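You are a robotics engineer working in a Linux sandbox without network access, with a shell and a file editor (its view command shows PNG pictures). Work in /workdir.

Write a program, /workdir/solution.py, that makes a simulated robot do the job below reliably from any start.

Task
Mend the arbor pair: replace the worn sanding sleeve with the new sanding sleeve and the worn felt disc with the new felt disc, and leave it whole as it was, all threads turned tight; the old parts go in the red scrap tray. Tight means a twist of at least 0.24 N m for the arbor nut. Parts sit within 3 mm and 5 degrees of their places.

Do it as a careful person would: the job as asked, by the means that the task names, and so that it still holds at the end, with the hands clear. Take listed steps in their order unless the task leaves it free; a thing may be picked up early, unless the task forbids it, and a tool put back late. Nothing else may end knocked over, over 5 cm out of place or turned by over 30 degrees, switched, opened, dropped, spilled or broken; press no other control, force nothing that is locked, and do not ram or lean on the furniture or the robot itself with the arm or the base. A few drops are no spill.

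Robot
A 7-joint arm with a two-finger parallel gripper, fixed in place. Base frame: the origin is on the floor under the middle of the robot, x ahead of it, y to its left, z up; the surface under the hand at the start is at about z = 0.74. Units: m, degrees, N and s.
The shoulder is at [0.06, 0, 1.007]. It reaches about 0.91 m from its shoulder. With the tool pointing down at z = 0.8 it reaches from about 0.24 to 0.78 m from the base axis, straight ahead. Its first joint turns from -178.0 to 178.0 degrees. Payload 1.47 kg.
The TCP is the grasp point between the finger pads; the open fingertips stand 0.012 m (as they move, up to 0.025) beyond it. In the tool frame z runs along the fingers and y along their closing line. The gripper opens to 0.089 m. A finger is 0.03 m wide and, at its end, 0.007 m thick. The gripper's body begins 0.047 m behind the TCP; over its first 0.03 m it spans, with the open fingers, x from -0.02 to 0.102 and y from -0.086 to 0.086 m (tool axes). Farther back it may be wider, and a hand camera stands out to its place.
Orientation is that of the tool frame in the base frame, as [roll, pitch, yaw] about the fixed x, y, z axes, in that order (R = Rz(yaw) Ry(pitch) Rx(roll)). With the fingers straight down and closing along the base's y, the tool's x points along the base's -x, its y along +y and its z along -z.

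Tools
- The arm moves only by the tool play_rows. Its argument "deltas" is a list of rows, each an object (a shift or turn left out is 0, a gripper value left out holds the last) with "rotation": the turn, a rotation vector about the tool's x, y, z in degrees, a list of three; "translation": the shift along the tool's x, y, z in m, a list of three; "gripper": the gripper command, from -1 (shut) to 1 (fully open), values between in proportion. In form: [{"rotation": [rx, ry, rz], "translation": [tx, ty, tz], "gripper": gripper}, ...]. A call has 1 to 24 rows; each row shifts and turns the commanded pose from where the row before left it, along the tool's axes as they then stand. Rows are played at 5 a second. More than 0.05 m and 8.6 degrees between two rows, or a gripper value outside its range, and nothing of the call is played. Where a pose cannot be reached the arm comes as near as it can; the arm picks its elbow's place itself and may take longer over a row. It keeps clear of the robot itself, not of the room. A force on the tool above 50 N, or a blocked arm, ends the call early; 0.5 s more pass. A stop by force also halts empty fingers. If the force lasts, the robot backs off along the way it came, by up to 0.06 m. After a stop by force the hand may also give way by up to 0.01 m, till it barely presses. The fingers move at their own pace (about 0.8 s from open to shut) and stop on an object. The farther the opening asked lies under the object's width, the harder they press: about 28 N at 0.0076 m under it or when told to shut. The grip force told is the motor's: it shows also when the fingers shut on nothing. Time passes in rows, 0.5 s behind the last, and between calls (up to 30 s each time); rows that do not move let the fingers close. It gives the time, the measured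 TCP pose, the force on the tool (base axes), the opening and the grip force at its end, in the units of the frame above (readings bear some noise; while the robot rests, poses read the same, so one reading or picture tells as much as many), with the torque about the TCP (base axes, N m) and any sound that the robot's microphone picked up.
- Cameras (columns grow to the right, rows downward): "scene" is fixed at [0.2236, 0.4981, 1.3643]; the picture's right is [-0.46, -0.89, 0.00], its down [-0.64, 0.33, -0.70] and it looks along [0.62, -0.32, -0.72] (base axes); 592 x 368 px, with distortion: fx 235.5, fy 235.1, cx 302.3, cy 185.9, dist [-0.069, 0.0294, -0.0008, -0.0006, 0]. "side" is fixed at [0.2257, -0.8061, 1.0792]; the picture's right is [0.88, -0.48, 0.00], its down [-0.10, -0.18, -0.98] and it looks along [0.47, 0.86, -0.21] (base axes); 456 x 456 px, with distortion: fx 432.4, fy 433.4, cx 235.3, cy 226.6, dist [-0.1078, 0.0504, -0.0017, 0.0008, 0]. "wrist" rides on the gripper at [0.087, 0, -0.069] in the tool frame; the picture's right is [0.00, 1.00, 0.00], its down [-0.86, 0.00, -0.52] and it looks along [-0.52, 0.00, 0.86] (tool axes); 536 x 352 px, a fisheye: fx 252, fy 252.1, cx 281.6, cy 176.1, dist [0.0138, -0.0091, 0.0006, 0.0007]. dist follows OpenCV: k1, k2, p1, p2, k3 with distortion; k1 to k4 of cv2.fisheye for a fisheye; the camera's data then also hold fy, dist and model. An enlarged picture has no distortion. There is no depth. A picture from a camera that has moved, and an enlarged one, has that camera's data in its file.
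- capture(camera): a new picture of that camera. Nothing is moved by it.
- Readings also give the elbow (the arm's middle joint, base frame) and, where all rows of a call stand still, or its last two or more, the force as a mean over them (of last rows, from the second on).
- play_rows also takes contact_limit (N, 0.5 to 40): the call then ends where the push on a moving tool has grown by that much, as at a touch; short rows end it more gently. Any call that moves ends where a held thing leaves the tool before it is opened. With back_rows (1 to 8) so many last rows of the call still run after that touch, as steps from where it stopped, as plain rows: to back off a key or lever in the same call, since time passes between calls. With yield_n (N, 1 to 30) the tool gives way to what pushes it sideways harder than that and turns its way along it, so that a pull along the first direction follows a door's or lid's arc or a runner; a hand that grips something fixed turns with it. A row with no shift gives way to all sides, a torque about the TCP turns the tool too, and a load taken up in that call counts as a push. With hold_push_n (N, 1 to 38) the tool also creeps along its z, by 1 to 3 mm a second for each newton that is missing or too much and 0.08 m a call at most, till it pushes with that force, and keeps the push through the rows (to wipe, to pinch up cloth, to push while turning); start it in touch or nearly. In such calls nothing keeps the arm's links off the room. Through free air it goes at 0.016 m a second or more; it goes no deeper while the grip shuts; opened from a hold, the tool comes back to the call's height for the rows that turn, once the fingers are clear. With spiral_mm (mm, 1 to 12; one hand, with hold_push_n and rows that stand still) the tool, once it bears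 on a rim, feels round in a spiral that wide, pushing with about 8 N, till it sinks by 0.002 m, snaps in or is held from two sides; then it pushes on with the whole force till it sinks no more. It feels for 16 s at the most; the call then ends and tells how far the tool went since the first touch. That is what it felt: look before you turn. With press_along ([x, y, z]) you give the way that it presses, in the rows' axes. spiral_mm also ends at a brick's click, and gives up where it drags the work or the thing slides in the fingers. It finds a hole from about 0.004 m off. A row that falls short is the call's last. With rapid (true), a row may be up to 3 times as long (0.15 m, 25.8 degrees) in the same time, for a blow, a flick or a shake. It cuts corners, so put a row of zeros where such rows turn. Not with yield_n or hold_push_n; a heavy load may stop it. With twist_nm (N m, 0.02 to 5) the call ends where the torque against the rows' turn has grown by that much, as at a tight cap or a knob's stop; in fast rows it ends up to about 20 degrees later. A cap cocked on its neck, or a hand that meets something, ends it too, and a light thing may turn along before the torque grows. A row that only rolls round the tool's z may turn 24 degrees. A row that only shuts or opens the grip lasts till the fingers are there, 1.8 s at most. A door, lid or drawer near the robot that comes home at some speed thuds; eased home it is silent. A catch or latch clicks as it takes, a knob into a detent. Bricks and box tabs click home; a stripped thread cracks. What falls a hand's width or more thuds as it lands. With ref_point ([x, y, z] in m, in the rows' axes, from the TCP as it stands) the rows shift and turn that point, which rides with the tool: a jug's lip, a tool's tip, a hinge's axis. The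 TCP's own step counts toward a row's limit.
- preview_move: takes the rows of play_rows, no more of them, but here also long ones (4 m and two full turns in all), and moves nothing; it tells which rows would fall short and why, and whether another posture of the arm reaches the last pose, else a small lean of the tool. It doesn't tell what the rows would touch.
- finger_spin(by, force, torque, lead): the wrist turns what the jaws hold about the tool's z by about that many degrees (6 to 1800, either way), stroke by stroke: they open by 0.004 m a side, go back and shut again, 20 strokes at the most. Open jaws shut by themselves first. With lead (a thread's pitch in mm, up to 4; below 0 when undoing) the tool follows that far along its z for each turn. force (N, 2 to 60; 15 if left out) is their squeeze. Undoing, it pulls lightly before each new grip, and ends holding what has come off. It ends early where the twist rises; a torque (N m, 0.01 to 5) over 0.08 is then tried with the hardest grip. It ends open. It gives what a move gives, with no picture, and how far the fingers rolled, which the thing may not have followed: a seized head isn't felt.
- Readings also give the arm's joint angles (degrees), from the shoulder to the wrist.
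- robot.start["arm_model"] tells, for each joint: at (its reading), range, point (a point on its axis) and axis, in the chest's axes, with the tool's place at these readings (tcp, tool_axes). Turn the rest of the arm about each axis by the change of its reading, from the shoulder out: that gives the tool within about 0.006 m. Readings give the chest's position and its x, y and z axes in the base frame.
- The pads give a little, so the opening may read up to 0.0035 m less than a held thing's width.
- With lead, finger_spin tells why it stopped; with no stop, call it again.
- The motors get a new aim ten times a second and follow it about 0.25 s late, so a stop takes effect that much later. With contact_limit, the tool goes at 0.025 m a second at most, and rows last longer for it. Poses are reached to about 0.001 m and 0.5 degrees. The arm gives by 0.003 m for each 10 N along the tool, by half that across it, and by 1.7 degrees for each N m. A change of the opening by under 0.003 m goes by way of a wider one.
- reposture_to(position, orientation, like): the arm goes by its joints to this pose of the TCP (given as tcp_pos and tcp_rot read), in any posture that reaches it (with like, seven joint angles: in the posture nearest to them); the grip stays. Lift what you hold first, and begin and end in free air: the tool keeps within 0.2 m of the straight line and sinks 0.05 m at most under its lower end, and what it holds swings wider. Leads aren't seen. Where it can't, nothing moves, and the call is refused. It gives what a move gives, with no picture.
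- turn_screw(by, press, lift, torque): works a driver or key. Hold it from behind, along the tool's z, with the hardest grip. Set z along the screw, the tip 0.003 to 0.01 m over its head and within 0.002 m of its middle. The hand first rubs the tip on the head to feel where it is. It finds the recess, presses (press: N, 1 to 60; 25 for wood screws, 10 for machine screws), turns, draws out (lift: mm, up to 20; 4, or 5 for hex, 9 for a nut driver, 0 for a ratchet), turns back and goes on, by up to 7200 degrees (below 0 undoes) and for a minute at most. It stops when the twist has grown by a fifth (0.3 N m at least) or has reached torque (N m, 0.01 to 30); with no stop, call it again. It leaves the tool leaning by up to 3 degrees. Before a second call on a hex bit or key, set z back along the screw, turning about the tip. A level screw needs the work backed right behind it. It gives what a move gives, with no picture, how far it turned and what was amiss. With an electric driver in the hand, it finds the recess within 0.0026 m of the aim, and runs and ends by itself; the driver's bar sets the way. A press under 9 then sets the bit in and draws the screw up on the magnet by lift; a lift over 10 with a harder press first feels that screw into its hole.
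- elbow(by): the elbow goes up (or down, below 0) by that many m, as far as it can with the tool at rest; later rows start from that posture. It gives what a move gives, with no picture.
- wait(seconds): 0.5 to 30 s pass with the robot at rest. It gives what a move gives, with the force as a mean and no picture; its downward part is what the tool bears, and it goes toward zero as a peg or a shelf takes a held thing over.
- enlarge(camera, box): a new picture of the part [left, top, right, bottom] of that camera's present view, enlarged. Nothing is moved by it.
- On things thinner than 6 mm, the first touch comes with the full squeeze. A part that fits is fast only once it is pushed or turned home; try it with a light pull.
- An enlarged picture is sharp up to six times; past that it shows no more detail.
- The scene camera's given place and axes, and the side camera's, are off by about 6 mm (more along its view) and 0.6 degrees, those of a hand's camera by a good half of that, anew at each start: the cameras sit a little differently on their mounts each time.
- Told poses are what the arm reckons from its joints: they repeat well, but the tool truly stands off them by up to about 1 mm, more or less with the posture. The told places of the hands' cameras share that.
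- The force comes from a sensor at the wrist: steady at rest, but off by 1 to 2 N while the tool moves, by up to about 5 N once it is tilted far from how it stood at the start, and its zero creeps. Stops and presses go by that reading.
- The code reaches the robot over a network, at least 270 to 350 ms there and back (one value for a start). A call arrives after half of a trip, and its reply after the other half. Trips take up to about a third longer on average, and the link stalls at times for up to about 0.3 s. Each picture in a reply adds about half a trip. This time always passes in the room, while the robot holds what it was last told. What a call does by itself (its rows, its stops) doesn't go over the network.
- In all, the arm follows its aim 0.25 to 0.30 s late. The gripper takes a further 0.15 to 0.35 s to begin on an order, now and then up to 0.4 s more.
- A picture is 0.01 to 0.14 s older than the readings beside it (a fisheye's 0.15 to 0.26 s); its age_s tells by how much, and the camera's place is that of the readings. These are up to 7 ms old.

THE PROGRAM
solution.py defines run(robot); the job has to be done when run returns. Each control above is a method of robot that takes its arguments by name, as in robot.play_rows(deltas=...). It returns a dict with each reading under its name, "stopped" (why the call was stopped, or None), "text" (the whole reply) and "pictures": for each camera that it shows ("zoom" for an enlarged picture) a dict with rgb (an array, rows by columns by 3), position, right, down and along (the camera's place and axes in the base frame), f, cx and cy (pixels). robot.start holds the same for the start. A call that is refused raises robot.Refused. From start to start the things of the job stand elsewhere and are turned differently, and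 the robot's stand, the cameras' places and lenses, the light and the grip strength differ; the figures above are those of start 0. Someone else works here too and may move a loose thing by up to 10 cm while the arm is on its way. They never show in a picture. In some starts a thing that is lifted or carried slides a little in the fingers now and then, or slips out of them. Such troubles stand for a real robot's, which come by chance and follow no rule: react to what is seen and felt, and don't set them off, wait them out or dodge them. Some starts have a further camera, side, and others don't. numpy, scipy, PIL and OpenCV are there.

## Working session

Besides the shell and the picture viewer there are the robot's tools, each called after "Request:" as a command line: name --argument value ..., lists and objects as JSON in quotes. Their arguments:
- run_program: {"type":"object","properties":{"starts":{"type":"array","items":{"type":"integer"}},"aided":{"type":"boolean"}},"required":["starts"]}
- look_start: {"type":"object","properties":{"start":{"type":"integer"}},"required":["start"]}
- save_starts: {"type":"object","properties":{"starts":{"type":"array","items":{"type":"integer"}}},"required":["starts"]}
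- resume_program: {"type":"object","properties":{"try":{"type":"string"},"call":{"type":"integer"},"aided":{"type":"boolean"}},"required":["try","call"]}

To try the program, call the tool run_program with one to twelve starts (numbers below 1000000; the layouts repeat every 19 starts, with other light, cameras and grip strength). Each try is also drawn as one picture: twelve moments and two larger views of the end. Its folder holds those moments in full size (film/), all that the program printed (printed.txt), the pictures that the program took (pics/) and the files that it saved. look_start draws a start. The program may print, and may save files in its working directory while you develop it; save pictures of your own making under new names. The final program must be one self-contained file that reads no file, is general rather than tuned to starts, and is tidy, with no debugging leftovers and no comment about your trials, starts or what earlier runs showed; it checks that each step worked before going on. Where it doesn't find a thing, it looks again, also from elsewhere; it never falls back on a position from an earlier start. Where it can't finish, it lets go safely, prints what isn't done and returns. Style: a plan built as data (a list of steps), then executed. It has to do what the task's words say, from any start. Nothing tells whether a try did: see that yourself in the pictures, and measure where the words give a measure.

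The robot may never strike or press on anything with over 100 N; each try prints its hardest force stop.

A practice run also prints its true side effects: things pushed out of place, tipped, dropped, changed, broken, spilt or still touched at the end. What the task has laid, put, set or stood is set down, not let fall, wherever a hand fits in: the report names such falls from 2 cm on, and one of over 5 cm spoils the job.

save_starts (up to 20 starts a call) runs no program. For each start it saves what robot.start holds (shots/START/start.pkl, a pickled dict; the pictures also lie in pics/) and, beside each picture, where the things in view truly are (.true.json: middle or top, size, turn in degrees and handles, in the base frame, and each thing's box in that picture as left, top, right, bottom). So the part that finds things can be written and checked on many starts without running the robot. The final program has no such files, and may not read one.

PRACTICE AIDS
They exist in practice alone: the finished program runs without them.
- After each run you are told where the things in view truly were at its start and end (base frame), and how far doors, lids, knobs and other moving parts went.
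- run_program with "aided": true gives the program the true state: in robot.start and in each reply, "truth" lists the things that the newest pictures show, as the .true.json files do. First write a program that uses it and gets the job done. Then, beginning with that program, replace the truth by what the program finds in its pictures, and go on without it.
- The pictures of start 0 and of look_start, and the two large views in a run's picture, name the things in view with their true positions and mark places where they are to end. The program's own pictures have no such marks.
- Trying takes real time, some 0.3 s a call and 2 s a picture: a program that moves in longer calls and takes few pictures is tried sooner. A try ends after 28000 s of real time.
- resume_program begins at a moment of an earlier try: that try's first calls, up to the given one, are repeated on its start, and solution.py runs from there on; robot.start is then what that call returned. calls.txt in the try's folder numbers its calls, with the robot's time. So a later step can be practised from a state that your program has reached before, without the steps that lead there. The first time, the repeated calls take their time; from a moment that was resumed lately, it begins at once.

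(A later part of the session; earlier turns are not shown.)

Request:
run_program --starts '[202,203,204,205,206,207,208,209,210,211,212,213]' --aided false

```text
start 202: the program ran to its end; ended at 1235 s after 581 calls; force stops 0; side effects: none; picture: runs/022_start202/film.png
truly, at the start (base frame, m): new sanding sleeve middle [0.747, 0.009, 0.759], turned -153.0 degrees; new felt disc middle [0.566, -0.018, 0.748], turned -109.0 degrees; waxed felt disc middle [0.56, -0.31, 0.804], turned -90.0 degrees; flange middle [0.56, -0.17, 0.81], turned -90.0 degrees; brass spacer middle [0.56, -0.17, 0.82], turned -90.0 degrees; flange middle [0.56, -0.31, 0.816], turned -90.0 degrees; brass spacer middle [0.56, -0.31, 0.79], turned -90.0 degrees; arbor nut middle [0.56, -0.17, 0.833], turned -90.0 degrees; arbor nut middle [0.56, -0.31, 0.827], turned -90.0 degrees; worn sanding sleeve middle [0.56, -0.17, 0.787], turned -90.0 degrees; worn felt disc middle [0.56, -0.31, 0.776], turned -90.0 degrees; arbor scrap top [0.456, -0.483, 0.744], turned -68.0 degrees; leaflet middle [0.782, -0.306, 0.873], turned -95.0 degrees
truly, at the end (base frame, m): new sanding sleeve middle [0.56, -0.169, 0.787], turned 115.0 degrees; new felt disc middle [0.56, -0.309, 0.776], turned -107.0 degrees; waxed felt disc middle [0.56, -0.31, 0.804], turned -98.0 degrees; flange middle [0.561, -0.169, 0.81], turned -92.0 degrees; brass spacer middle [0.561, -0.17, 0.82], turned -93.0 degrees; flange middle [0.56, -0.31, 0.816], turned -86.0 degrees; brass spacer middle [0.561, -0.31, 0.79], turned -90.0 degrees; arbor nut middle [0.56, -0.17, 0.833], turned -82.0 degrees; arbor nut middle [0.56, -0.31, 0.827], turned -34.0 degrees; worn sanding sleeve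 middle [0.44, -0.44, 0.763], turned -79.0 degrees; worn felt disc middle [0.469, -0.507, 0.752], turned -101.0 degrees; arbor scrap top [0.456, -0.483, 0.744], turned -68.0 degrees
Looking for it: the brass spacer slipped out of the fingers.
The nut is tight, at 0.45 N m.
Looking for it: the flange slipped out of the fingers.
Looking for it: the flange slipped out of the fingers.
The nut is tight, at 0.50 N m.
Both arbors are mended and tight, and the old parts are in the scrap tray.

start 203: the program ran to its end; ended at 1148 s after 547 calls; force stops 0; side effects: none; picture: runs/022_start203/film.png
truly, at the start (base frame, m): new sanding sleeve middle [0.409, 0.253, 0.759], turned 36.0 degrees; new felt disc middle [0.468, 0.351, 0.748], turned 71.0 degrees; waxed felt disc middle [0.56, -0.06, 0.804], turned -90.0 degrees; flange middle [0.56, 0.08, 0.81], turned -90.0 degrees; brass spacer middle [0.56, 0.08, 0.82], turned -90.0 degrees; flange middle [0.56, -0.06, 0.816], turned -90.0 degrees; brass spacer middle [0.56, -0.06, 0.79], turned -90.0 degrees; arbor nut middle [0.56, 0.08, 0.833], turned -90.0 degrees; arbor nut middle [0.56, -0.06, 0.827], turned -90.0 degrees; worn sanding sleeve middle [0.56, 0.08, 0.787], turned -90.0 degrees; worn felt disc middle [0.56, -0.06, 0.776], turned -90.0 degrees; arbor scrap top [0.483, -0.237, 0.744], turned -114.0 degrees; red scrap tray middle [0.483, -0.237, 0.76], turned -114.0 degrees; leaflet middle [0.811, -0.079, 0.873], turned -84.0 degrees
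truly, at the end (base frame, m): new sanding sleeve middle [0.56, 0.08, 0.787], turned 0.0 degrees; new felt disc middle [0.561, -0.06, 0.776], turned 31.0 degrees; waxed felt disc middle [0.56, -0.06, 0.804], turned -90.0 degrees; flange middle [0.56, 0.08, 0.81], turned -86.0 degrees; brass spacer middle [0.56, 0.08, 0.82], turned -91.0 degrees; flange middle [0.56, -0.06, 0.816], turned -100.0 degrees; brass spacer middle [0.56, -0.06, 0.79], turned -97.0 degrees; arbor nut middle [0.56, 0.08, 0.833], turned -100.0 degrees; arbor nut middle [0.56, -0.06, 0.827], turned 180.0 degrees; worn sanding sleeve middle [0.468, -0.279, 0.763], turned -125.0 degrees; worn felt disc middle [0.492, -0.213, 0.752], turned -123.0 degrees; arbor scrap top [0.483, -0.238, 0.744], turned -114.0 degrees; red scrap tray middle [0.483, -0.238, 0.76], turned -114.0 degrees
Looking for it: the flange slipped out of the fingers.
The nut is tight, at 0.40 N m.
The nut is tight, at 0.47 N m.
Both arbors are mended and tight, and the old parts are in the scrap tray.

start 204: the program ran to its end; ended at 1134 s after 539 calls; force stops 0; side effects: none; picture: runs/022_start204/film.png
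truly, at the start (base frame, m): new sanding sleeve middle [0.734, 0.057, 0.759], turned -169.0 degrees; new felt disc middle [0.383, 0.156, 0.748], turned -77.0 degrees; waxed felt disc middle [0.56, -0.31, 0.804], turned -90.0 degrees; flange middle [0.56, -0.17, 0.81], turned -90.0 degrees; brass spacer middle [0.56, -0.17, 0.82], turned -90.0 degrees; flange middle [0.56, -0.31, 0.816], turned -90.0 degrees; arbor nut middle [0.56, -0.17, 0.833], turned -90.0 degrees; arbor nut middle [0.56, -0.31, 0.827], turned -90.0 degrees; worn sanding sleeve middle [0.56, -0.17, 0.787], turned -90.0 degrees; worn felt disc middle [0.56, -0.31, 0.776], turned -90.0 degrees; arbor scrap top [0.47, -0.476, 0.744], turned -110.0 degrees
truly, at the end (base frame, m): new sanding sleeve middle [0.56, -0.17, 0.787], turned -145.0 degrees; new felt disc middle [0.56, -0.31, 0.776], turned -103.0 degrees; waxed felt disc middle [0.561, -0.31, 0.804], turned -90.0 degrees; flange middle [0.56, -0.17, 0.81], turned -93.0 degrees; brass spacer middle [0.56, -0.17, 0.82], turned -93.0 degrees; flange middle [0.56, -0.31, 0.816], turned -80.0 degrees; arbor nut middle [0.56, -0.17, 0.833], turned -69.0 degrees; arbor nut middle [0.56, -0.31, 0.827], turned -31.0 degrees; worn sanding sleeve middle [0.456, -0.516, 0.763], turned -122.0 degrees; worn felt disc middle [0.481, -0.454, 0.752], turned -137.0 degrees; arbor scrap top [0.47, -0.476, 0.744], turned -110.0 degrees
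The nut is tight, at 0.39 N m.
The nut is tight, at 0.40 N m.
Both arbors are mended and tight, and the old parts are in the scrap tray.

start 205: the program ran to its end; ended at 1261 s after 580 calls; force stops 0; side effects: none; picture: runs/022_start205/film.png
truly, at the start (base frame, m): new sanding sleeve middle [0.728, -0.388, 0.759], turned -171.0 degrees; new felt disc middle [0.528, -0.31, 0.748], turned -40.0 degrees; waxed felt disc middle [0.424, -0.58, 0.804], turned -135.0 degrees; flange middle [0.523, -0.481, 0.81], turned -135.0 degrees; brass spacer middle [0.523, -0.481, 0.82], turned -135.0 degrees; flange middle [0.424, -0.58, 0.816], turned -135.0 degrees; arbor nut middle [0.523, -0.481, 0.833], turned -135.0 degrees; arbor nut middle [0.424, -0.58, 0.827], turned -135.0 degrees; worn sanding sleeve middle [0.523, -0.481, 0.787], turned -135.0 degrees; worn felt disc middle [0.424, -0.58, 0.776], turned -135.0 degrees; arbor scrap top [0.224, -0.709, 0.744], turned -104.0 degrees
truly, at the end (base frame, m): new sanding sleeve middle [0.524, -0.481, 0.787], turned 93.0 degrees; new felt disc middle [0.424, -0.58, 0.776], turned -61.0 degrees; waxed felt disc middle [0.424, -0.58, 0.804], turned -145.0 degrees; flange middle [0.523, -0.481, 0.81], turned -137.0 degrees; brass spacer middle [0.523, -0.481, 0.82], turned -138.0 degrees; flange middle [0.425, -0.58, 0.816], turned -135.0 degrees; arbor nut middle [0.523, -0.481, 0.833], turned -139.0 degrees; arbor nut middle [0.424, -0.58, 0.827], turned -114.0 degrees; worn sanding sleeve middle [0.234, -0.665, 0.763], turned -105.0 degrees; worn felt disc middle [0.219, -0.737, 0.752], turned -68.0 degrees; arbor scrap top [0.224, -0.709, 0.744], turned -104.0 degrees
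Taking it anew: the new sanding sleeve does not sit straight in the fingers.
The nut is tight, at 0.46 N m.
The nut is tight, at 0.39 N m.
Both arbors are mended and tight, and the old parts are in the scrap tray.

start 206: the program ran to its end; ended at 1180 s after 540 calls; force stops 0; side effects: none; picture: runs/022_start206/film.png
truly, at the start (base frame, m): new sanding sleeve middle [0.602, 0.246, 0.759], turned 17.0 degrees; new felt disc middle [0.522, 0.344, 0.748], turned 94.0 degrees; waxed felt disc middle [0.56, -0.06, 0.804], turned -90.0 degrees; flange middle [0.56, 0.08, 0.81], turned -90.0 degrees; brass spacer middle [0.56, 0.08, 0.82], turned -90.0 degrees; flange middle [0.56, -0.06, 0.816], turned -90.0 degrees; arbor nut middle [0.56, 0.08, 0.833], turned -90.0 degrees; arbor nut middle [0.56, -0.06, 0.827], turned -90.0 degrees; worn sanding sleeve middle [0.56, 0.08, 0.787], turned -90.0 degrees; worn felt disc middle [0.56, -0.06, 0.776], turned -90.0 degrees; arbor scrap top [0.622, -0.266, 0.744], turned -102.0 degrees; red scrap tray middle [0.622, -0.266, 0.76], turned -102.0 degrees
truly, at the end (base frame, m): new sanding sleeve middle [0.56, 0.08, 0.787], turned -8.0 degrees; new felt disc middle [0.561, -0.06, 0.776], turned 56.0 degrees; waxed felt disc middle [0.561, -0.06, 0.804], turned -91.0 degrees; flange middle [0.56, 0.081, 0.81], turned -92.0 degrees; brass spacer middle [0.561, 0.08, 0.82], turned -93.0 degrees; flange middle [0.561, -0.06, 0.816], turned -90.0 degrees; arbor nut middle [0.56, 0.08, 0.833], turned -100.0 degrees; arbor nut middle [0.56, -0.06, 0.827], turned -61.0 degrees; worn sanding sleeve middle [0.636, -0.222, 0.763], turned -111.0 degrees; worn felt disc middle [0.617,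 -0.307, 0.752], turned -119.0 degrees; arbor scrap top [0.622, -0.267, 0.744], turned -102.0 degrees
The nut is tight, at 0.41 N m.
The nut is tight, at 0.45 N m.
Both arbors are mended and tight, and the old parts are in the scrap tray.

start 207: the program ran to its end; ended at 1238 s after 559 calls; force stops 0; side effects: none; picture: runs/022_start207/film.png
truly, at the start (base frame, m): new sanding sleeve middle [0.564, -0.543, 0.759], turned 110.0 degrees; new felt disc middle [0.686, -0.294, 0.748], turned -77.0 degrees; waxed felt disc middle [0.389, -0.545, 0.804], turned -135.0 degrees; flange middle [0.488, -0.446, 0.81], turned -135.0 degrees; brass spacer middle [0.488, -0.446, 0.82], turned -135.0 degrees; flange middle [0.389, -0.545, 0.816], turned -135.0 degrees; brass spacer middle [0.389, -0.545, 0.79], turned -135.0 degrees; arbor nut middle [0.488, -0.446, 0.833], turned -135.0 degrees; arbor nut middle [0.389, -0.545, 0.827], turned -135.0 degrees; worn sanding sleeve middle [0.488, -0.446, 0.787], turned -135.0 degrees; worn felt disc middle [0.389, -0.545, 0.776], turned -135.0 degrees; arbor scrap top [0.24, -0.729, 0.744], turned -134.0 degrees
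truly, at the end (base frame, m): new sanding sleeve middle [0.488, -0.445, 0.787], turned 41.0 degrees; new felt disc middle [0.389, -0.545, 0.776], turned -98.0 degrees; waxed felt disc middle [0.389, -0.545, 0.804], turned -143.0 degrees; flange middle [0.488, -0.446, 0.81], turned -154.0 degrees; brass spacer middle [0.488, -0.446, 0.82], turned -137.0 degrees; flange middle [0.389, -0.545, 0.816], turned -136.0 degrees; brass spacer middle [0.389, -0.545, 0.79], turned -135.0 degrees; arbor nut middle [0.488, -0.446, 0.833], turned -131.0 degrees; arbor nut middle [0.389, -0.545, 0.827], turned 133.0 degrees; worn sanding sleeve middle [0.272, -0.695, 0.763], turned -123.0 degrees; worn felt disc middle [0.223, -0.745, 0.752], turned -107.0 degrees; arbor scrap top [0.242, -0.726, 0.744], turned -134.0 degrees
Looking for it: the flange slipped out of the fingers.
The nut is tight, at 0.39 N m.
The nut is tight, at 0.49 N m.
Both arbors are mended and tight, and the old parts are in the scrap tray.

start 208: the program ran to its end; ended at 1148 s after 539 calls; force stops 0; side effects: none; picture: runs/022_start208/film.png
truly, at the start (base frame, m): new sanding sleeve middle [0.324, -0.409, 0.759], turned -89.0 degrees; new felt disc middle [0.525, -0.535, 0.748], turned -63.0 degrees; waxed felt disc middle [0.424, -0.509, 0.804], turned -135.0 degrees; flange middle [0.523, -0.41, 0.81], turned -135.0 degrees; brass spacer middle [0.523, -0.41, 0.82], turned -135.0 degrees; flange middle [0.424, -0.509, 0.816], turned -135.0 degrees; brass spacer middle [0.424, -0.509, 0.79], turned -135.0 degrees; arbor nut middle [0.523, -0.41, 0.833], turned -135.0 degrees; arbor nut middle [0.424, -0.509, 0.827], turned -135.0 degrees; worn sanding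 sleeve middle [0.523, -0.41, 0.787], turned -135.0 degrees; worn felt disc middle [0.424, -0.509, 0.776], turned -135.0 degrees; arbor scrap top [0.312, -0.626, 0.744], turned -139.0 degrees
truly, at the end (base frame, m): new sanding sleeve middle [0.523, -0.411, 0.787], turned -78.0 degrees; new felt disc middle [0.425, -0.509, 0.776], turned -148.0 degrees; waxed felt disc middle [0.425, -0.509, 0.804], turned -136.0 degrees; flange middle [0.523, -0.411, 0.81], turned -137.0 degrees; brass spacer middle [0.524, -0.41, 0.82], turned -136.0 degrees; flange middle [0.424, -0.51, 0.816], turned -135.0 degrees; brass spacer middle [0.425, -0.509, 0.79], turned -134.0 degrees; arbor nut middle [0.523, -0.41, 0.833], turned -145.0 degrees; arbor nut middle [0.424, -0.509, 0.827], turned -107.0 degrees; worn sanding sleeve middle [0.347, -0.596, 0.763], turned -134.0 degrees; worn felt disc middle [0.295, -0.648, 0.752], turned 180.0 degrees; arbor scrap top [0.312, -0.627, 0.744], turned -139.0 degrees
The nut is tight, at 0.44 N m.
The nut is tight, at 0.50 N m.
Both arbors are mended and tight, and the old parts are in the scrap tray.

start 209: the program ran to its end; ended at 1235 s after 565 calls; force stops 0; side effects: none; picture: runs/022_start209/film.png
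truly, at the start (base frame, m): new sanding sleeve middle [0.598, 0.095, 0.759], turned -89.0 degrees; new felt disc middle [0.779, 0.243, 0.748], turned 67.0 degrees; waxed felt disc middle [0.71, -0.06, 0.804], turned -90.0 degrees; flange middle [0.71, 0.08, 0.81], turned -90.0 degrees; brass spacer middle [0.71, 0.08, 0.82], turned -90.0 degrees; flange middle [0.71, -0.06, 0.816], turned -90.0 degrees; brass spacer middle [0.71, -0.06, 0.79], turned -90.0 degrees; arbor nut middle [0.71, 0.08, 0.833], turned -90.0 degrees; arbor nut middle [0.71, -0.06, 0.827], turned -90.0 degrees; worn sanding sleeve middle [0.71, 0.08, 0.787], turned -90.0 degrees; worn felt disc middle [0.71, -0.06, 0.776], turned -90.0 degrees; arbor scrap top [0.693, -0.288, 0.744], turned -98.0 degrees
truly, at the end (base frame, m): new sanding sleeve middle [0.71, 0.08, 0.787], turned -101.0 degrees; new felt disc middle [0.71, -0.059, 0.776], turned -21.0 degrees; waxed felt disc middle [0.71, -0.059, 0.804], turned -91.0 degrees; flange middle [0.71, 0.081, 0.81], turned -92.0 degrees; brass spacer middle [0.71, 0.08, 0.82], turned -92.0 degrees; flange middle [0.71, -0.06, 0.816], turned -28.0 degrees; brass spacer middle [0.711, -0.06, 0.79], turned -97.0 degrees; arbor nut middle [0.71, 0.08, 0.833], turned -101.0 degrees; arbor nut middle [0.71, -0.06, 0.827], turned -59.0 degrees; worn sanding sleeve middle [0.7, -0.242, 0.763], turned -111.0 degrees; worn felt disc middle [0.691, -0.305, 0.752], turned -115.0 degrees; arbor scrap top [0.693, -0.288, 0.744], turned -98.0 degrees
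The nut is tight, at 0.39 N m.
Taking it anew: the new felt disc does not sit straight in the fingers.
Taking it anew: the fingers did not close round the flange.
The nut is tight, at 0.42 N m.
Both arbors are mended and tight, and the old parts are in the scrap tray.

start 210: the program ran to its end; ended at 1170 s after 534 calls; force stops 0; side effects: none; picture: runs/022_start210/film.png
truly, at the start (base frame, m): new sanding sleeve middle [0.408, 0.262, 0.759], turned -8.0 degrees; new felt disc middle [0.63, 0.085, 0.748], turned 84.0 degrees; waxed felt disc middle [0.56, -0.16, 0.804], turned -90.0 degrees; flange middle [0.56, -0.02, 0.81], turned -90.0 degrees; brass spacer middle [0.56, -0.02, 0.82], turned -90.0 degrees; flange middle [0.56, -0.16, 0.816], turned -90.0 degrees; brass spacer middle [0.56, -0.16, 0.79], turned -90.0 degrees; arbor nut middle [0.56, -0.02, 0.833], turned -90.0 degrees; arbor nut middle [0.56, -0.16, 0.827], turned -90.0 degrees; worn sanding sleeve middle [0.56, -0.02, 0.787], turned -90.0 degrees; worn felt disc middle [0.56, -0.16, 0.776], turned -90.0 degrees; arbor scrap top [0.468, -0.33, 0.744], turned -67.0 degrees
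truly, at the end (base frame, m): new sanding sleeve middle [0.56, -0.019, 0.787], turned -46.0 degrees; new felt disc middle [0.56, -0.16, 0.776], turned -25.0 degrees; waxed felt disc middle [0.561, -0.16, 0.804], turned -90.0 degrees; flange middle [0.56, -0.02, 0.81], turned -93.0 degrees; brass spacer middle [0.56, -0.02, 0.82], turned -92.0 degrees; flange middle [0.56, -0.16, 0.816], turned -90.0 degrees; brass spacer middle [0.561, -0.16, 0.79], turned -90.0 degrees; arbor nut middle [0.56, -0.02, 0.833], turned -91.0 degrees; arbor nut middle [0.56, -0.16, 0.827], turned -170.0 degrees; worn sanding sleeve middle [0.453, -0.287, 0.763], turned -86.0 degrees; worn felt disc middle [0.479, -0.356, 0.752], turned -110.0 degrees; arbor scrap top [0.468, -0.331, 0.744], turned -67.0 degrees; red scrap tray middle [0.468, -0.331, 0.76], turned -67.0 degrees
The nut is tight, at 0.39 N m.
The nut is tight, at 0.50 N m.
Both arbors are mended and tight, and the old parts are in the scrap tray.

start 211: the program ran to its end; ended at 1211 s after 564 calls; force stops 0; side effects: none; picture: runs/022_start211/film.png
truly, at the start (base frame, m): new sanding sleeve middle [0.759, 0.349, 0.759], turned 169.0 degrees; new felt disc middle [0.519, 0.036, 0.748], turned -5.0 degrees; waxed felt disc middle [0.71, -0.11, 0.804], turned -90.0 degrees; flange middle [0.71, 0.03, 0.81], turned -90.0 degrees; brass spacer middle [0.71, 0.03, 0.82], turned -90.0 degrees; flange middle [0.71, -0.11, 0.816], turned -90.0 degrees; arbor nut middle [0.71, 0.03, 0.833], turned -90.0 degrees; arbor nut middle [0.71, -0.11, 0.827], turned -90.0 degrees; worn sanding sleeve middle [0.71, 0.03, 0.787], turned -90.0 degrees; worn felt disc middle [0.71, -0.11, 0.776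], turned -90.0 degrees; arbor scrap top [0.638, -0.267, 0.744], turned -115.0 degrees; red scrap tray middle [0.638, -0.267, 0.76], turned -115.0 degrees
truly, at the end (base frame, m): new sanding sleeve middle [0.71, 0.03, 0.787], turned -150.0 degrees; new felt disc middle [0.711, -0.11, 0.776], turned -10.0 degrees; waxed felt disc middle [0.71, -0.11, 0.804], turned -90.0 degrees; flange middle [0.71, 0.03, 0.81], turned -93.0 degrees; brass spacer middle [0.71, 0.03, 0.82], turned -94.0 degrees; flange middle [0.71, -0.11, 0.816], turned -90.0 degrees; arbor nut middle [0.71, 0.03, 0.833], turned -95.0 degrees; arbor nut middle [0.71, -0.11, 0.827], turned -63.0 degrees; worn sanding sleeve middle [0.658, -0.222, 0.763], turned -110.0 degrees; worn felt disc middle [0.634, -0.283, 0.752], turned -156.0 degrees; arbor scrap top [0.638, -0.267, 0.744], turned -115.0 degrees
Taking it anew: the new sanding sleeve does not sit straight in the fingers.
The nut is tight, at 0.39 N m.
Taking it anew: the fingers did not close round the brass spacer.
The nut is tight, at 0.45 N m.
Both arbors are mended and tight, and the old parts are in the scrap tray.

start 212: the program ran to its end; ended at 1226 s after 563 calls; force stops 0; side effects: none; picture: runs/022_start212/film.png
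truly, at the start (base frame, m): new sanding sleeve middle [0.474, -0.252, 0.759], turned 148.0 degrees; new felt disc middle [0.649, -0.44, 0.748], turned -102.0 degrees; waxed felt disc middle [0.424, -0.509, 0.804], turned -135.0 degrees; flange middle [0.523, -0.41, 0.81], turned -135.0 degrees; brass spacer middle [0.523, -0.41, 0.82], turned -135.0 degrees; flange middle [0.424, -0.509, 0.816], turned -135.0 degrees; arbor nut middle [0.523, -0.41, 0.833], turned -135.0 degrees; arbor nut middle [0.424, -0.509, 0.827], turned -135.0 degrees; worn sanding sleeve middle [0.523, -0.41, 0.787], turned -135.0 degrees; worn felt disc middle [0.424, -0.509, 0.776], turned -135.0 degrees; arbor scrap top [0.339, -0.669, 0.744], turned -118.0 degrees
truly, at the end (base frame, m): new sanding sleeve middle [0.523, -0.411, 0.787], turned 133.0 degrees; new felt disc middle [0.424, -0.51, 0.776], turned 179.0 degrees; waxed felt disc middle [0.424, -0.51, 0.804], turned -141.0 degrees; flange middle [0.523, -0.41, 0.81], turned -138.0 degrees; brass spacer middle [0.523, -0.41, 0.82], turned -138.0 degrees; flange middle [0.424, -0.51, 0.816], turned -135.0 degrees; arbor nut middle [0.523, -0.41, 0.833], turned -136.0 degrees; arbor nut middle [0.424, -0.509, 0.827], turned -104.0 degrees; worn sanding sleeve middle [0.363, -0.63, 0.763], turned -135.0 degrees; worn felt disc middle [0.332, -0.682, 0.752], turned -98.0 degrees; arbor scrap top [0.339, -0.669, 0.744], turned -118.0 degrees
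Looking for it: the arbor nut slipped out of the fingers.
The nut is tight, at 0.40 N m.
Taking it anew: the new felt disc does not sit straight in the fingers.
The nut is tight, at 0.40 N m.
Both arbors are mended and tight, and the old parts are in the scrap tray.

start 213: the program ran to its end; ended at 1181 s after 559 calls; force stops 0; side effects: none; picture: runs/022_start213/film.png
truly, at the start (base frame, m): new sanding sleeve middle [0.686, -0.426, 0.759], turned 177.0 degrees; new felt disc middle [0.587, -0.475, 0.748], turned 9.0 degrees; waxed felt disc middle [0.389, -0.545, 0.804], turned -135.0 degrees; flange middle [0.488, -0.446, 0.81], turned -135.0 degrees; brass spacer middle [0.488, -0.446, 0.82], turned -135.0 degrees; flange middle [0.389, -0.545, 0.816], turned -135.0 degrees; arbor nut middle [0.488, -0.446, 0.833], turned -135.0 degrees; arbor nut middle [0.389, -0.545, 0.827], turned -135.0 degrees; worn sanding sleeve middle [0.488, -0.446, 0.787], turned -135.0 degrees; worn felt disc middle [0.389, -0.545, 0.776], turned -135.0 degrees; arbor scrap top [0.275, -0.669, 0.744], turned -119.0 degrees
truly, at the end (base frame, m): new sanding sleeve middle [0.488, -0.446, 0.787], turned -124.0 degrees; new felt disc middle [0.389, -0.544, 0.776], turned -95.0 degrees; waxed felt disc middle [0.389, -0.545, 0.804], turned -135.0 degrees; flange middle [0.488, -0.446, 0.81], turned -136.0 degrees; brass spacer middle [0.488, -0.446, 0.82], turned -137.0 degrees; flange middle [0.389, -0.545, 0.816], turned -135.0 degrees; arbor nut middle [0.488, -0.446, 0.833], turned -140.0 degrees; arbor nut middle [0.389, -0.545, 0.827], turned -113.0 degrees; worn sanding sleeve middle [0.301, -0.631, 0.763], turned -119.0 degrees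; worn felt disc middle [0.27, -0.682, 0.752], turned -103.0 degrees; arbor scrap top [0.275, -0.669, 0.744], turned -119.0 degrees
Taking it anew: the new sanding sleeve does not sit straight in the fingers.
The nut is tight, at 0.40 N m.
Looking for it: the flange slipped out of the fingers.
The nut is tight, at 0.40 N m.
Both arbors are mended and tight, and the old parts are in the scrap tray.
```

View /workdir/runs/022_start202/film.png

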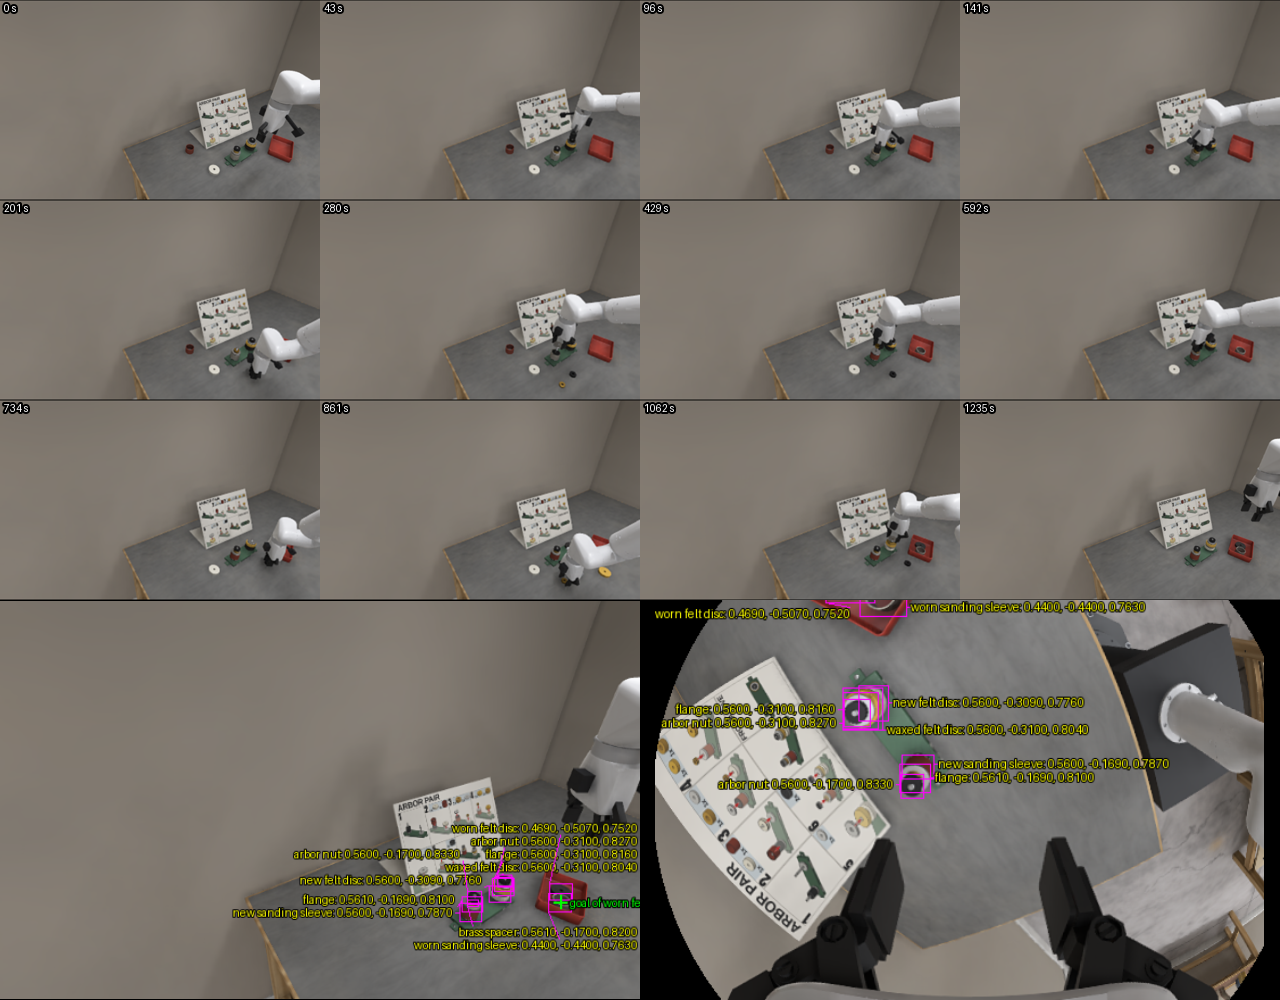

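View /workdir/runs/022_start212/film.png

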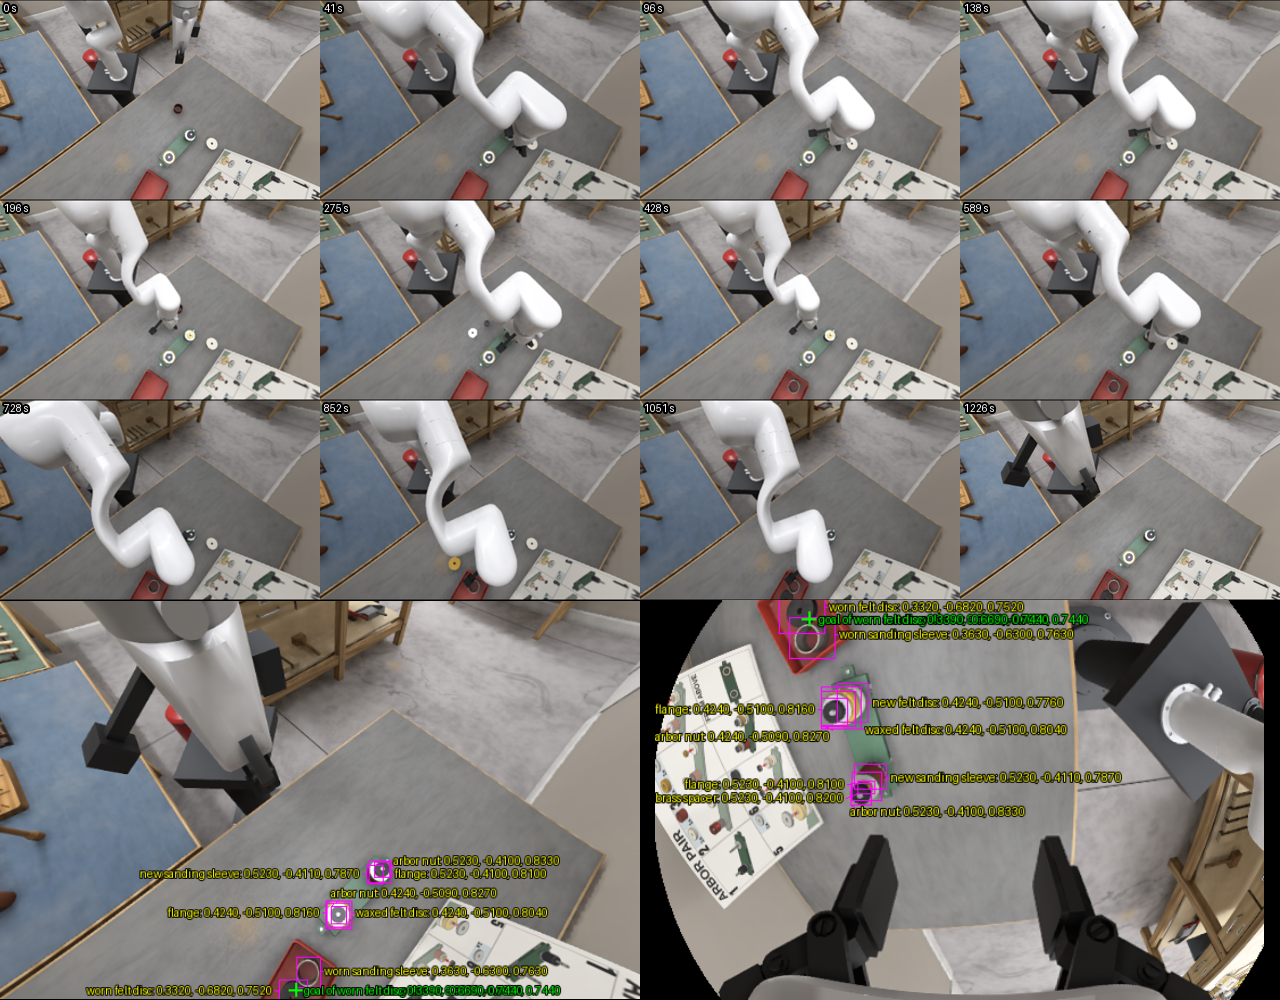

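```bash
cd /workdir && ls runs/022_start202 && ls runs/022_start202/film && cat runs/022_start209/printed.txt && tail -5 runs/022_start209/calls.txt && cmp solution.py <(cat dev/src/*.py) ; md5sum solution.py
```

```text
calls.txt
film
film.png
pics
printed.txt
solution.py
00_0s.png
01_43s.png
02_96s.png
03_141s.png
04_201s.png
05_280s.png
06_429s.png
07_592s.png
08_734s.png
09_861s.png
10_1062s.png
11_1235s.png
The nut is tight, at 0.39 N m.
Taking it anew: the new felt disc does not sit straight in the fingers.
Taking it anew: the fingers did not close round the flange.
The nut is tight, at 0.42 N m.
Both arbors are mended and tight, and the old parts are in the scrap tray.
561 1223.4 s play_rows
562 1225.5 s play_rows
563 1227.2 s play_rows
564 1230.9 s play_rows
565 1234.6 s play_rows
8533ef1626f83f206b745d7323af1c51  solution.py
```

```bash
cd /workdir && cat dev/pic.py; ls runs/022_start209/pics | grep png | tr '\n' ' '; echo; ls runs/022_start211/pics | grep png | tr '\n' ' '; echo; cmp solution.py runs/022_start209/solution.py && echo same; grep -n "did not close round" -B32 -A6 solution.py | sed -n 1,90p
```

```text
import glob,os,sys
from PIL import Image
def pic(run,n):
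    fs=sorted((f for f in glob.glob(f'/workdir/runs/{run}/pics/*.png') if not os.path.basename(f).startswith('000_')),key=lambda f:int(os.path.basename(f).split('_')[0]))
    ns=[int(l.split()[0]) for l in open(f'/workdir/runs/{run}/ev.txt') if ' . enlarge' in l or ' . capture' in l]
    return fs[ns.index(n)]
if __name__=='__main__':
    ims=[]
    for a in sys.argv[2:]:
        run,ns=a.split(':')
        ims+=[Image.open(pic(run,int(n))).convert('RGB').resize((320,320)) for n in ns.split(',')]
    W=Image.new('RGB',(320*min(4,len(ims)),320*((len(ims)+3)//4)))
    for i,im in enumerate(ims): W.paste(im,(i%4*320,i//4*320))
    W.save(sys.argv[1])
000_scene.png 000_side.png 000_wrist.png 006_wrist.png 009_wrist.png 011_wrist.png 014_wrist.png 016_wrist.png 020_zoom.png 023_zoom.png 025_zoom.png 028_zoom.png 030_zoom.png 033_zoom.png 045_zoom.png 119_zoom.png 121_zoom.png 135_zoom.png 139_zoom.png 154_zoom.png 156_zoom.png 163_wrist.png 164_zoom.png 174_zoom.png 176_zoom.png 183_zoom.png 193_zoom.png 195_zoom.png 202_zoom.png 212_zoom.png 215_zoom.png 222_zoom.png 231_zoom.png 235_zoom.png 241_zoom.png 299_zoom.png 312_zoom.png 376_zoom.png 379_zoom.png 392_zoom.png 395_zoom.png 407_zoom.png 410_zoom.png 423_zoom.png 426_zoom.png 433_wrist.png 434_zoom.png 442_zoom.png 444_zoom.png 457_zoom.png 459_zoom.png 465_zoom.png 474_zoom.png 478_zoom.png 484_zoom.png 493_zoom.png 496_zoom.png 503_zoom.png 512_zoom.png 515_zoom.png 522_zoom.png 525_wrist.png 526_zoom.png 529_zoom.png 531_zoom.png 534_zoom.png 540_zoom.png 549_zoom.png 552_zoom.png 558_zoom.png 609_zoom.png 
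000_scene.png 000_side.png 000_wrist.png 006_wrist.png 008_wrist.png 011_wrist.png 013_wrist.png 016_wrist.png 019_zoom.png 021_zoom.png 024_zoom.png 026_zoom.png 029_zoom.png 032_zoom.png 044_zoom.png 116_zoom.png 118_zoom.png 133_zoom.png 136_zoom.png 150_zoom.png 153_zoom.png 160_wrist.png 161_zoom.png 170_zoom.png 172_zoom.png 174_zoom.png 187_zoom.png 190_zoom.png 196_zoom.png 206_zoom.png 209_zoom.png 215_zoom.png 225_zoom.png 228_zoom.png 235_zoom.png 245_zoom.png 248_zoom.png 254_zoom.png 313_zoom.png 330_zoom.png 388_zoom.png 391_zoom.png 404_zoom.png 407_zoom.png 420_zoom.png 423_zoom.png 435_zoom.png 439_zoom.png 445_wrist.png 446_zoom.png 454_zoom.png 456_zoom.png 463_zoom.png 472_zoom.png 475_zoom.png 482_zoom.png 486_wrist.png 487_zoom.png 490_zoom.png 492_zoom.png 494_zoom.png 500_zoom.png 509_zoom.png 513_zoom.png 519_zoom.png 528_zoom.png 531_zoom.png 537_zoom.png 547_zoom.png 550_zoom.png 556_zoom.png 607_zoom.png 
same
1131-    def locate(self, part):
1132-        """Hover over a part until two looks agree on its pose, since it may be moved meanwhile."""
1133-        for _ in range(8):
1134-            before = part.centre.copy()
1135-            self.hover(part)
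1136-            if not self.inspect(part):
1137-                self.search(part, before)
1138-            elif np.linalg.norm(part.centre - before) < 0.004:
1139-                return
1140-        raise GiveUp(f"the {part.name} does not lie still")
1141-
1142-    def reach_round(self, part, pose):
1143-        """Bring the open fingers down round a part, or as far as what lies beside it allows."""
1144-        arm, top = self.arm, part.centre[2] + half_extent(part.shape, part.axis)
1145-        above = raised(pose, top + 0.034 - pose[2])
1146-        self.travel(above)
1147-        arm.settle(above)
1148-        if not arm.feel_down(pose, 0.004, 6) or arm.tcp[2] < pose[2] + 0.003:
1149-            arm.settle(pose)
1150-        elif arm.tcp[2] - tip_length(arm.opening) < top - 0.0045 and self.bench.arbor_under(part.centre) is None:
1151-            arm.glide(raised(arm.pose, tip_length(2 * part.shape.radius) - tip_length(arm.opening) + 0.001), 0.002)
1152-        else:
1153-            part.balked.append(pose[3])
1154-            arm.glide(raised(above, 0.015), 0.02)
1155-            raise Lost(f"the hand met something on its way down to the {part.name}")
1156-
1157-    def shut_on(self, part):
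1158-        arm = self.arm
1159-        arm.grip(2 * part.shape.radius - part.shape.squeeze)
1160-        if not -min(0.0055, 0.7 * part.shape.squeeze) < arm.opening - 2 * part.shape.radius < 0.003:
1161-            arm.grip(2 * part.shape.radius + 0.016)
1162-            arm.rise(0.05)
1163:            raise Lost(f"the fingers did not close round the {part.name}")
1164-        arm.held_centre = (part.centre - arm.tcp) @ arm.tool * [1, 0, 1]
1165-        arm.held, arm.held_axis, part.balked = part, unit(part.axis @ arm.tool * [1, 0, 1]), []
1166-
1167-    def lift(self):
1168-        """Raise the held part off the table, or off its shaft."""
1169-        arm, part = self.arm, self.arm.held
```

```bash
cd /workdir && python3 - <<'E'
from PIL import Image, ImageDraw
rows=[('209',['512_zoom','515_zoom','522_zoom','525_wrist','526_zoom','529_zoom']),('211',['472_zoom','475_zoom','482_zoom','486_wrist','487_zoom','490_zoom'])]
W=Image.new('RGB',(6*260,2*260))
for r,(s,ns) in enumerate(rows):
    for c,n in enumerate(ns):
        im=Image.open(f'runs/022_start{s}/pics/{n}.png').convert('RGB'); im.thumbnail((260,260))
        ImageDraw.Draw(im).text((3,3),s+' '+n,fill='yellow')
        W.paste(im,(c*260,r*260))
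W.save('dev/missed_022.png')
E
```

```text
(no output)
```

View /workdir/dev/missed_022.png

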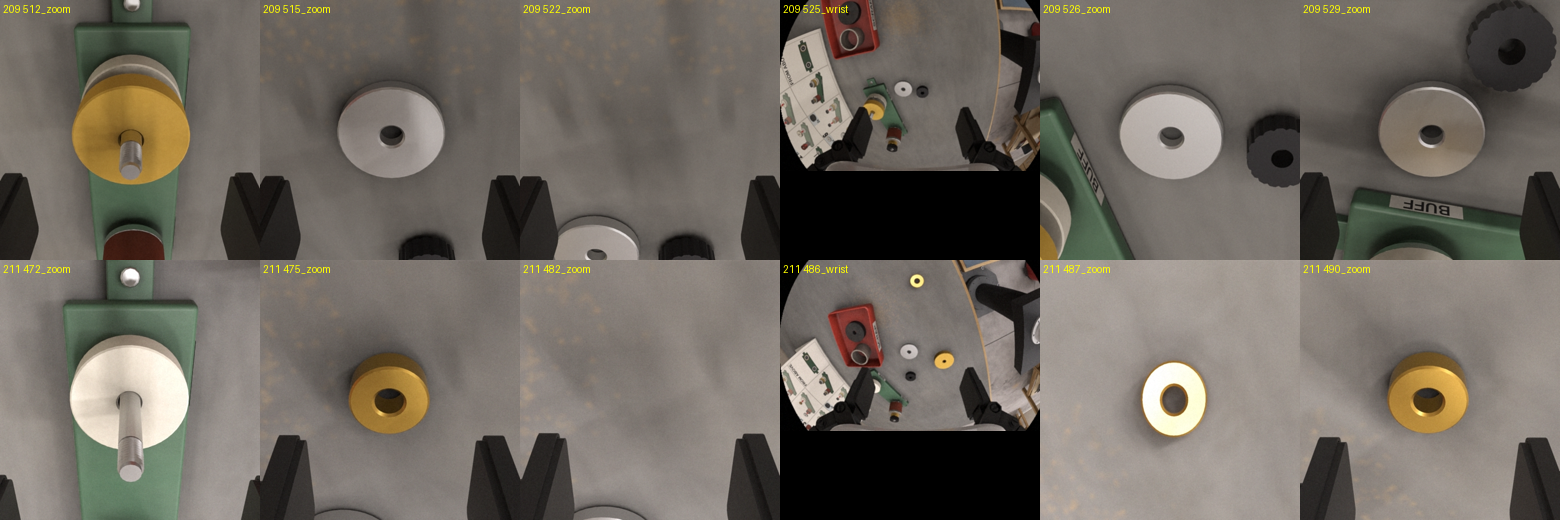

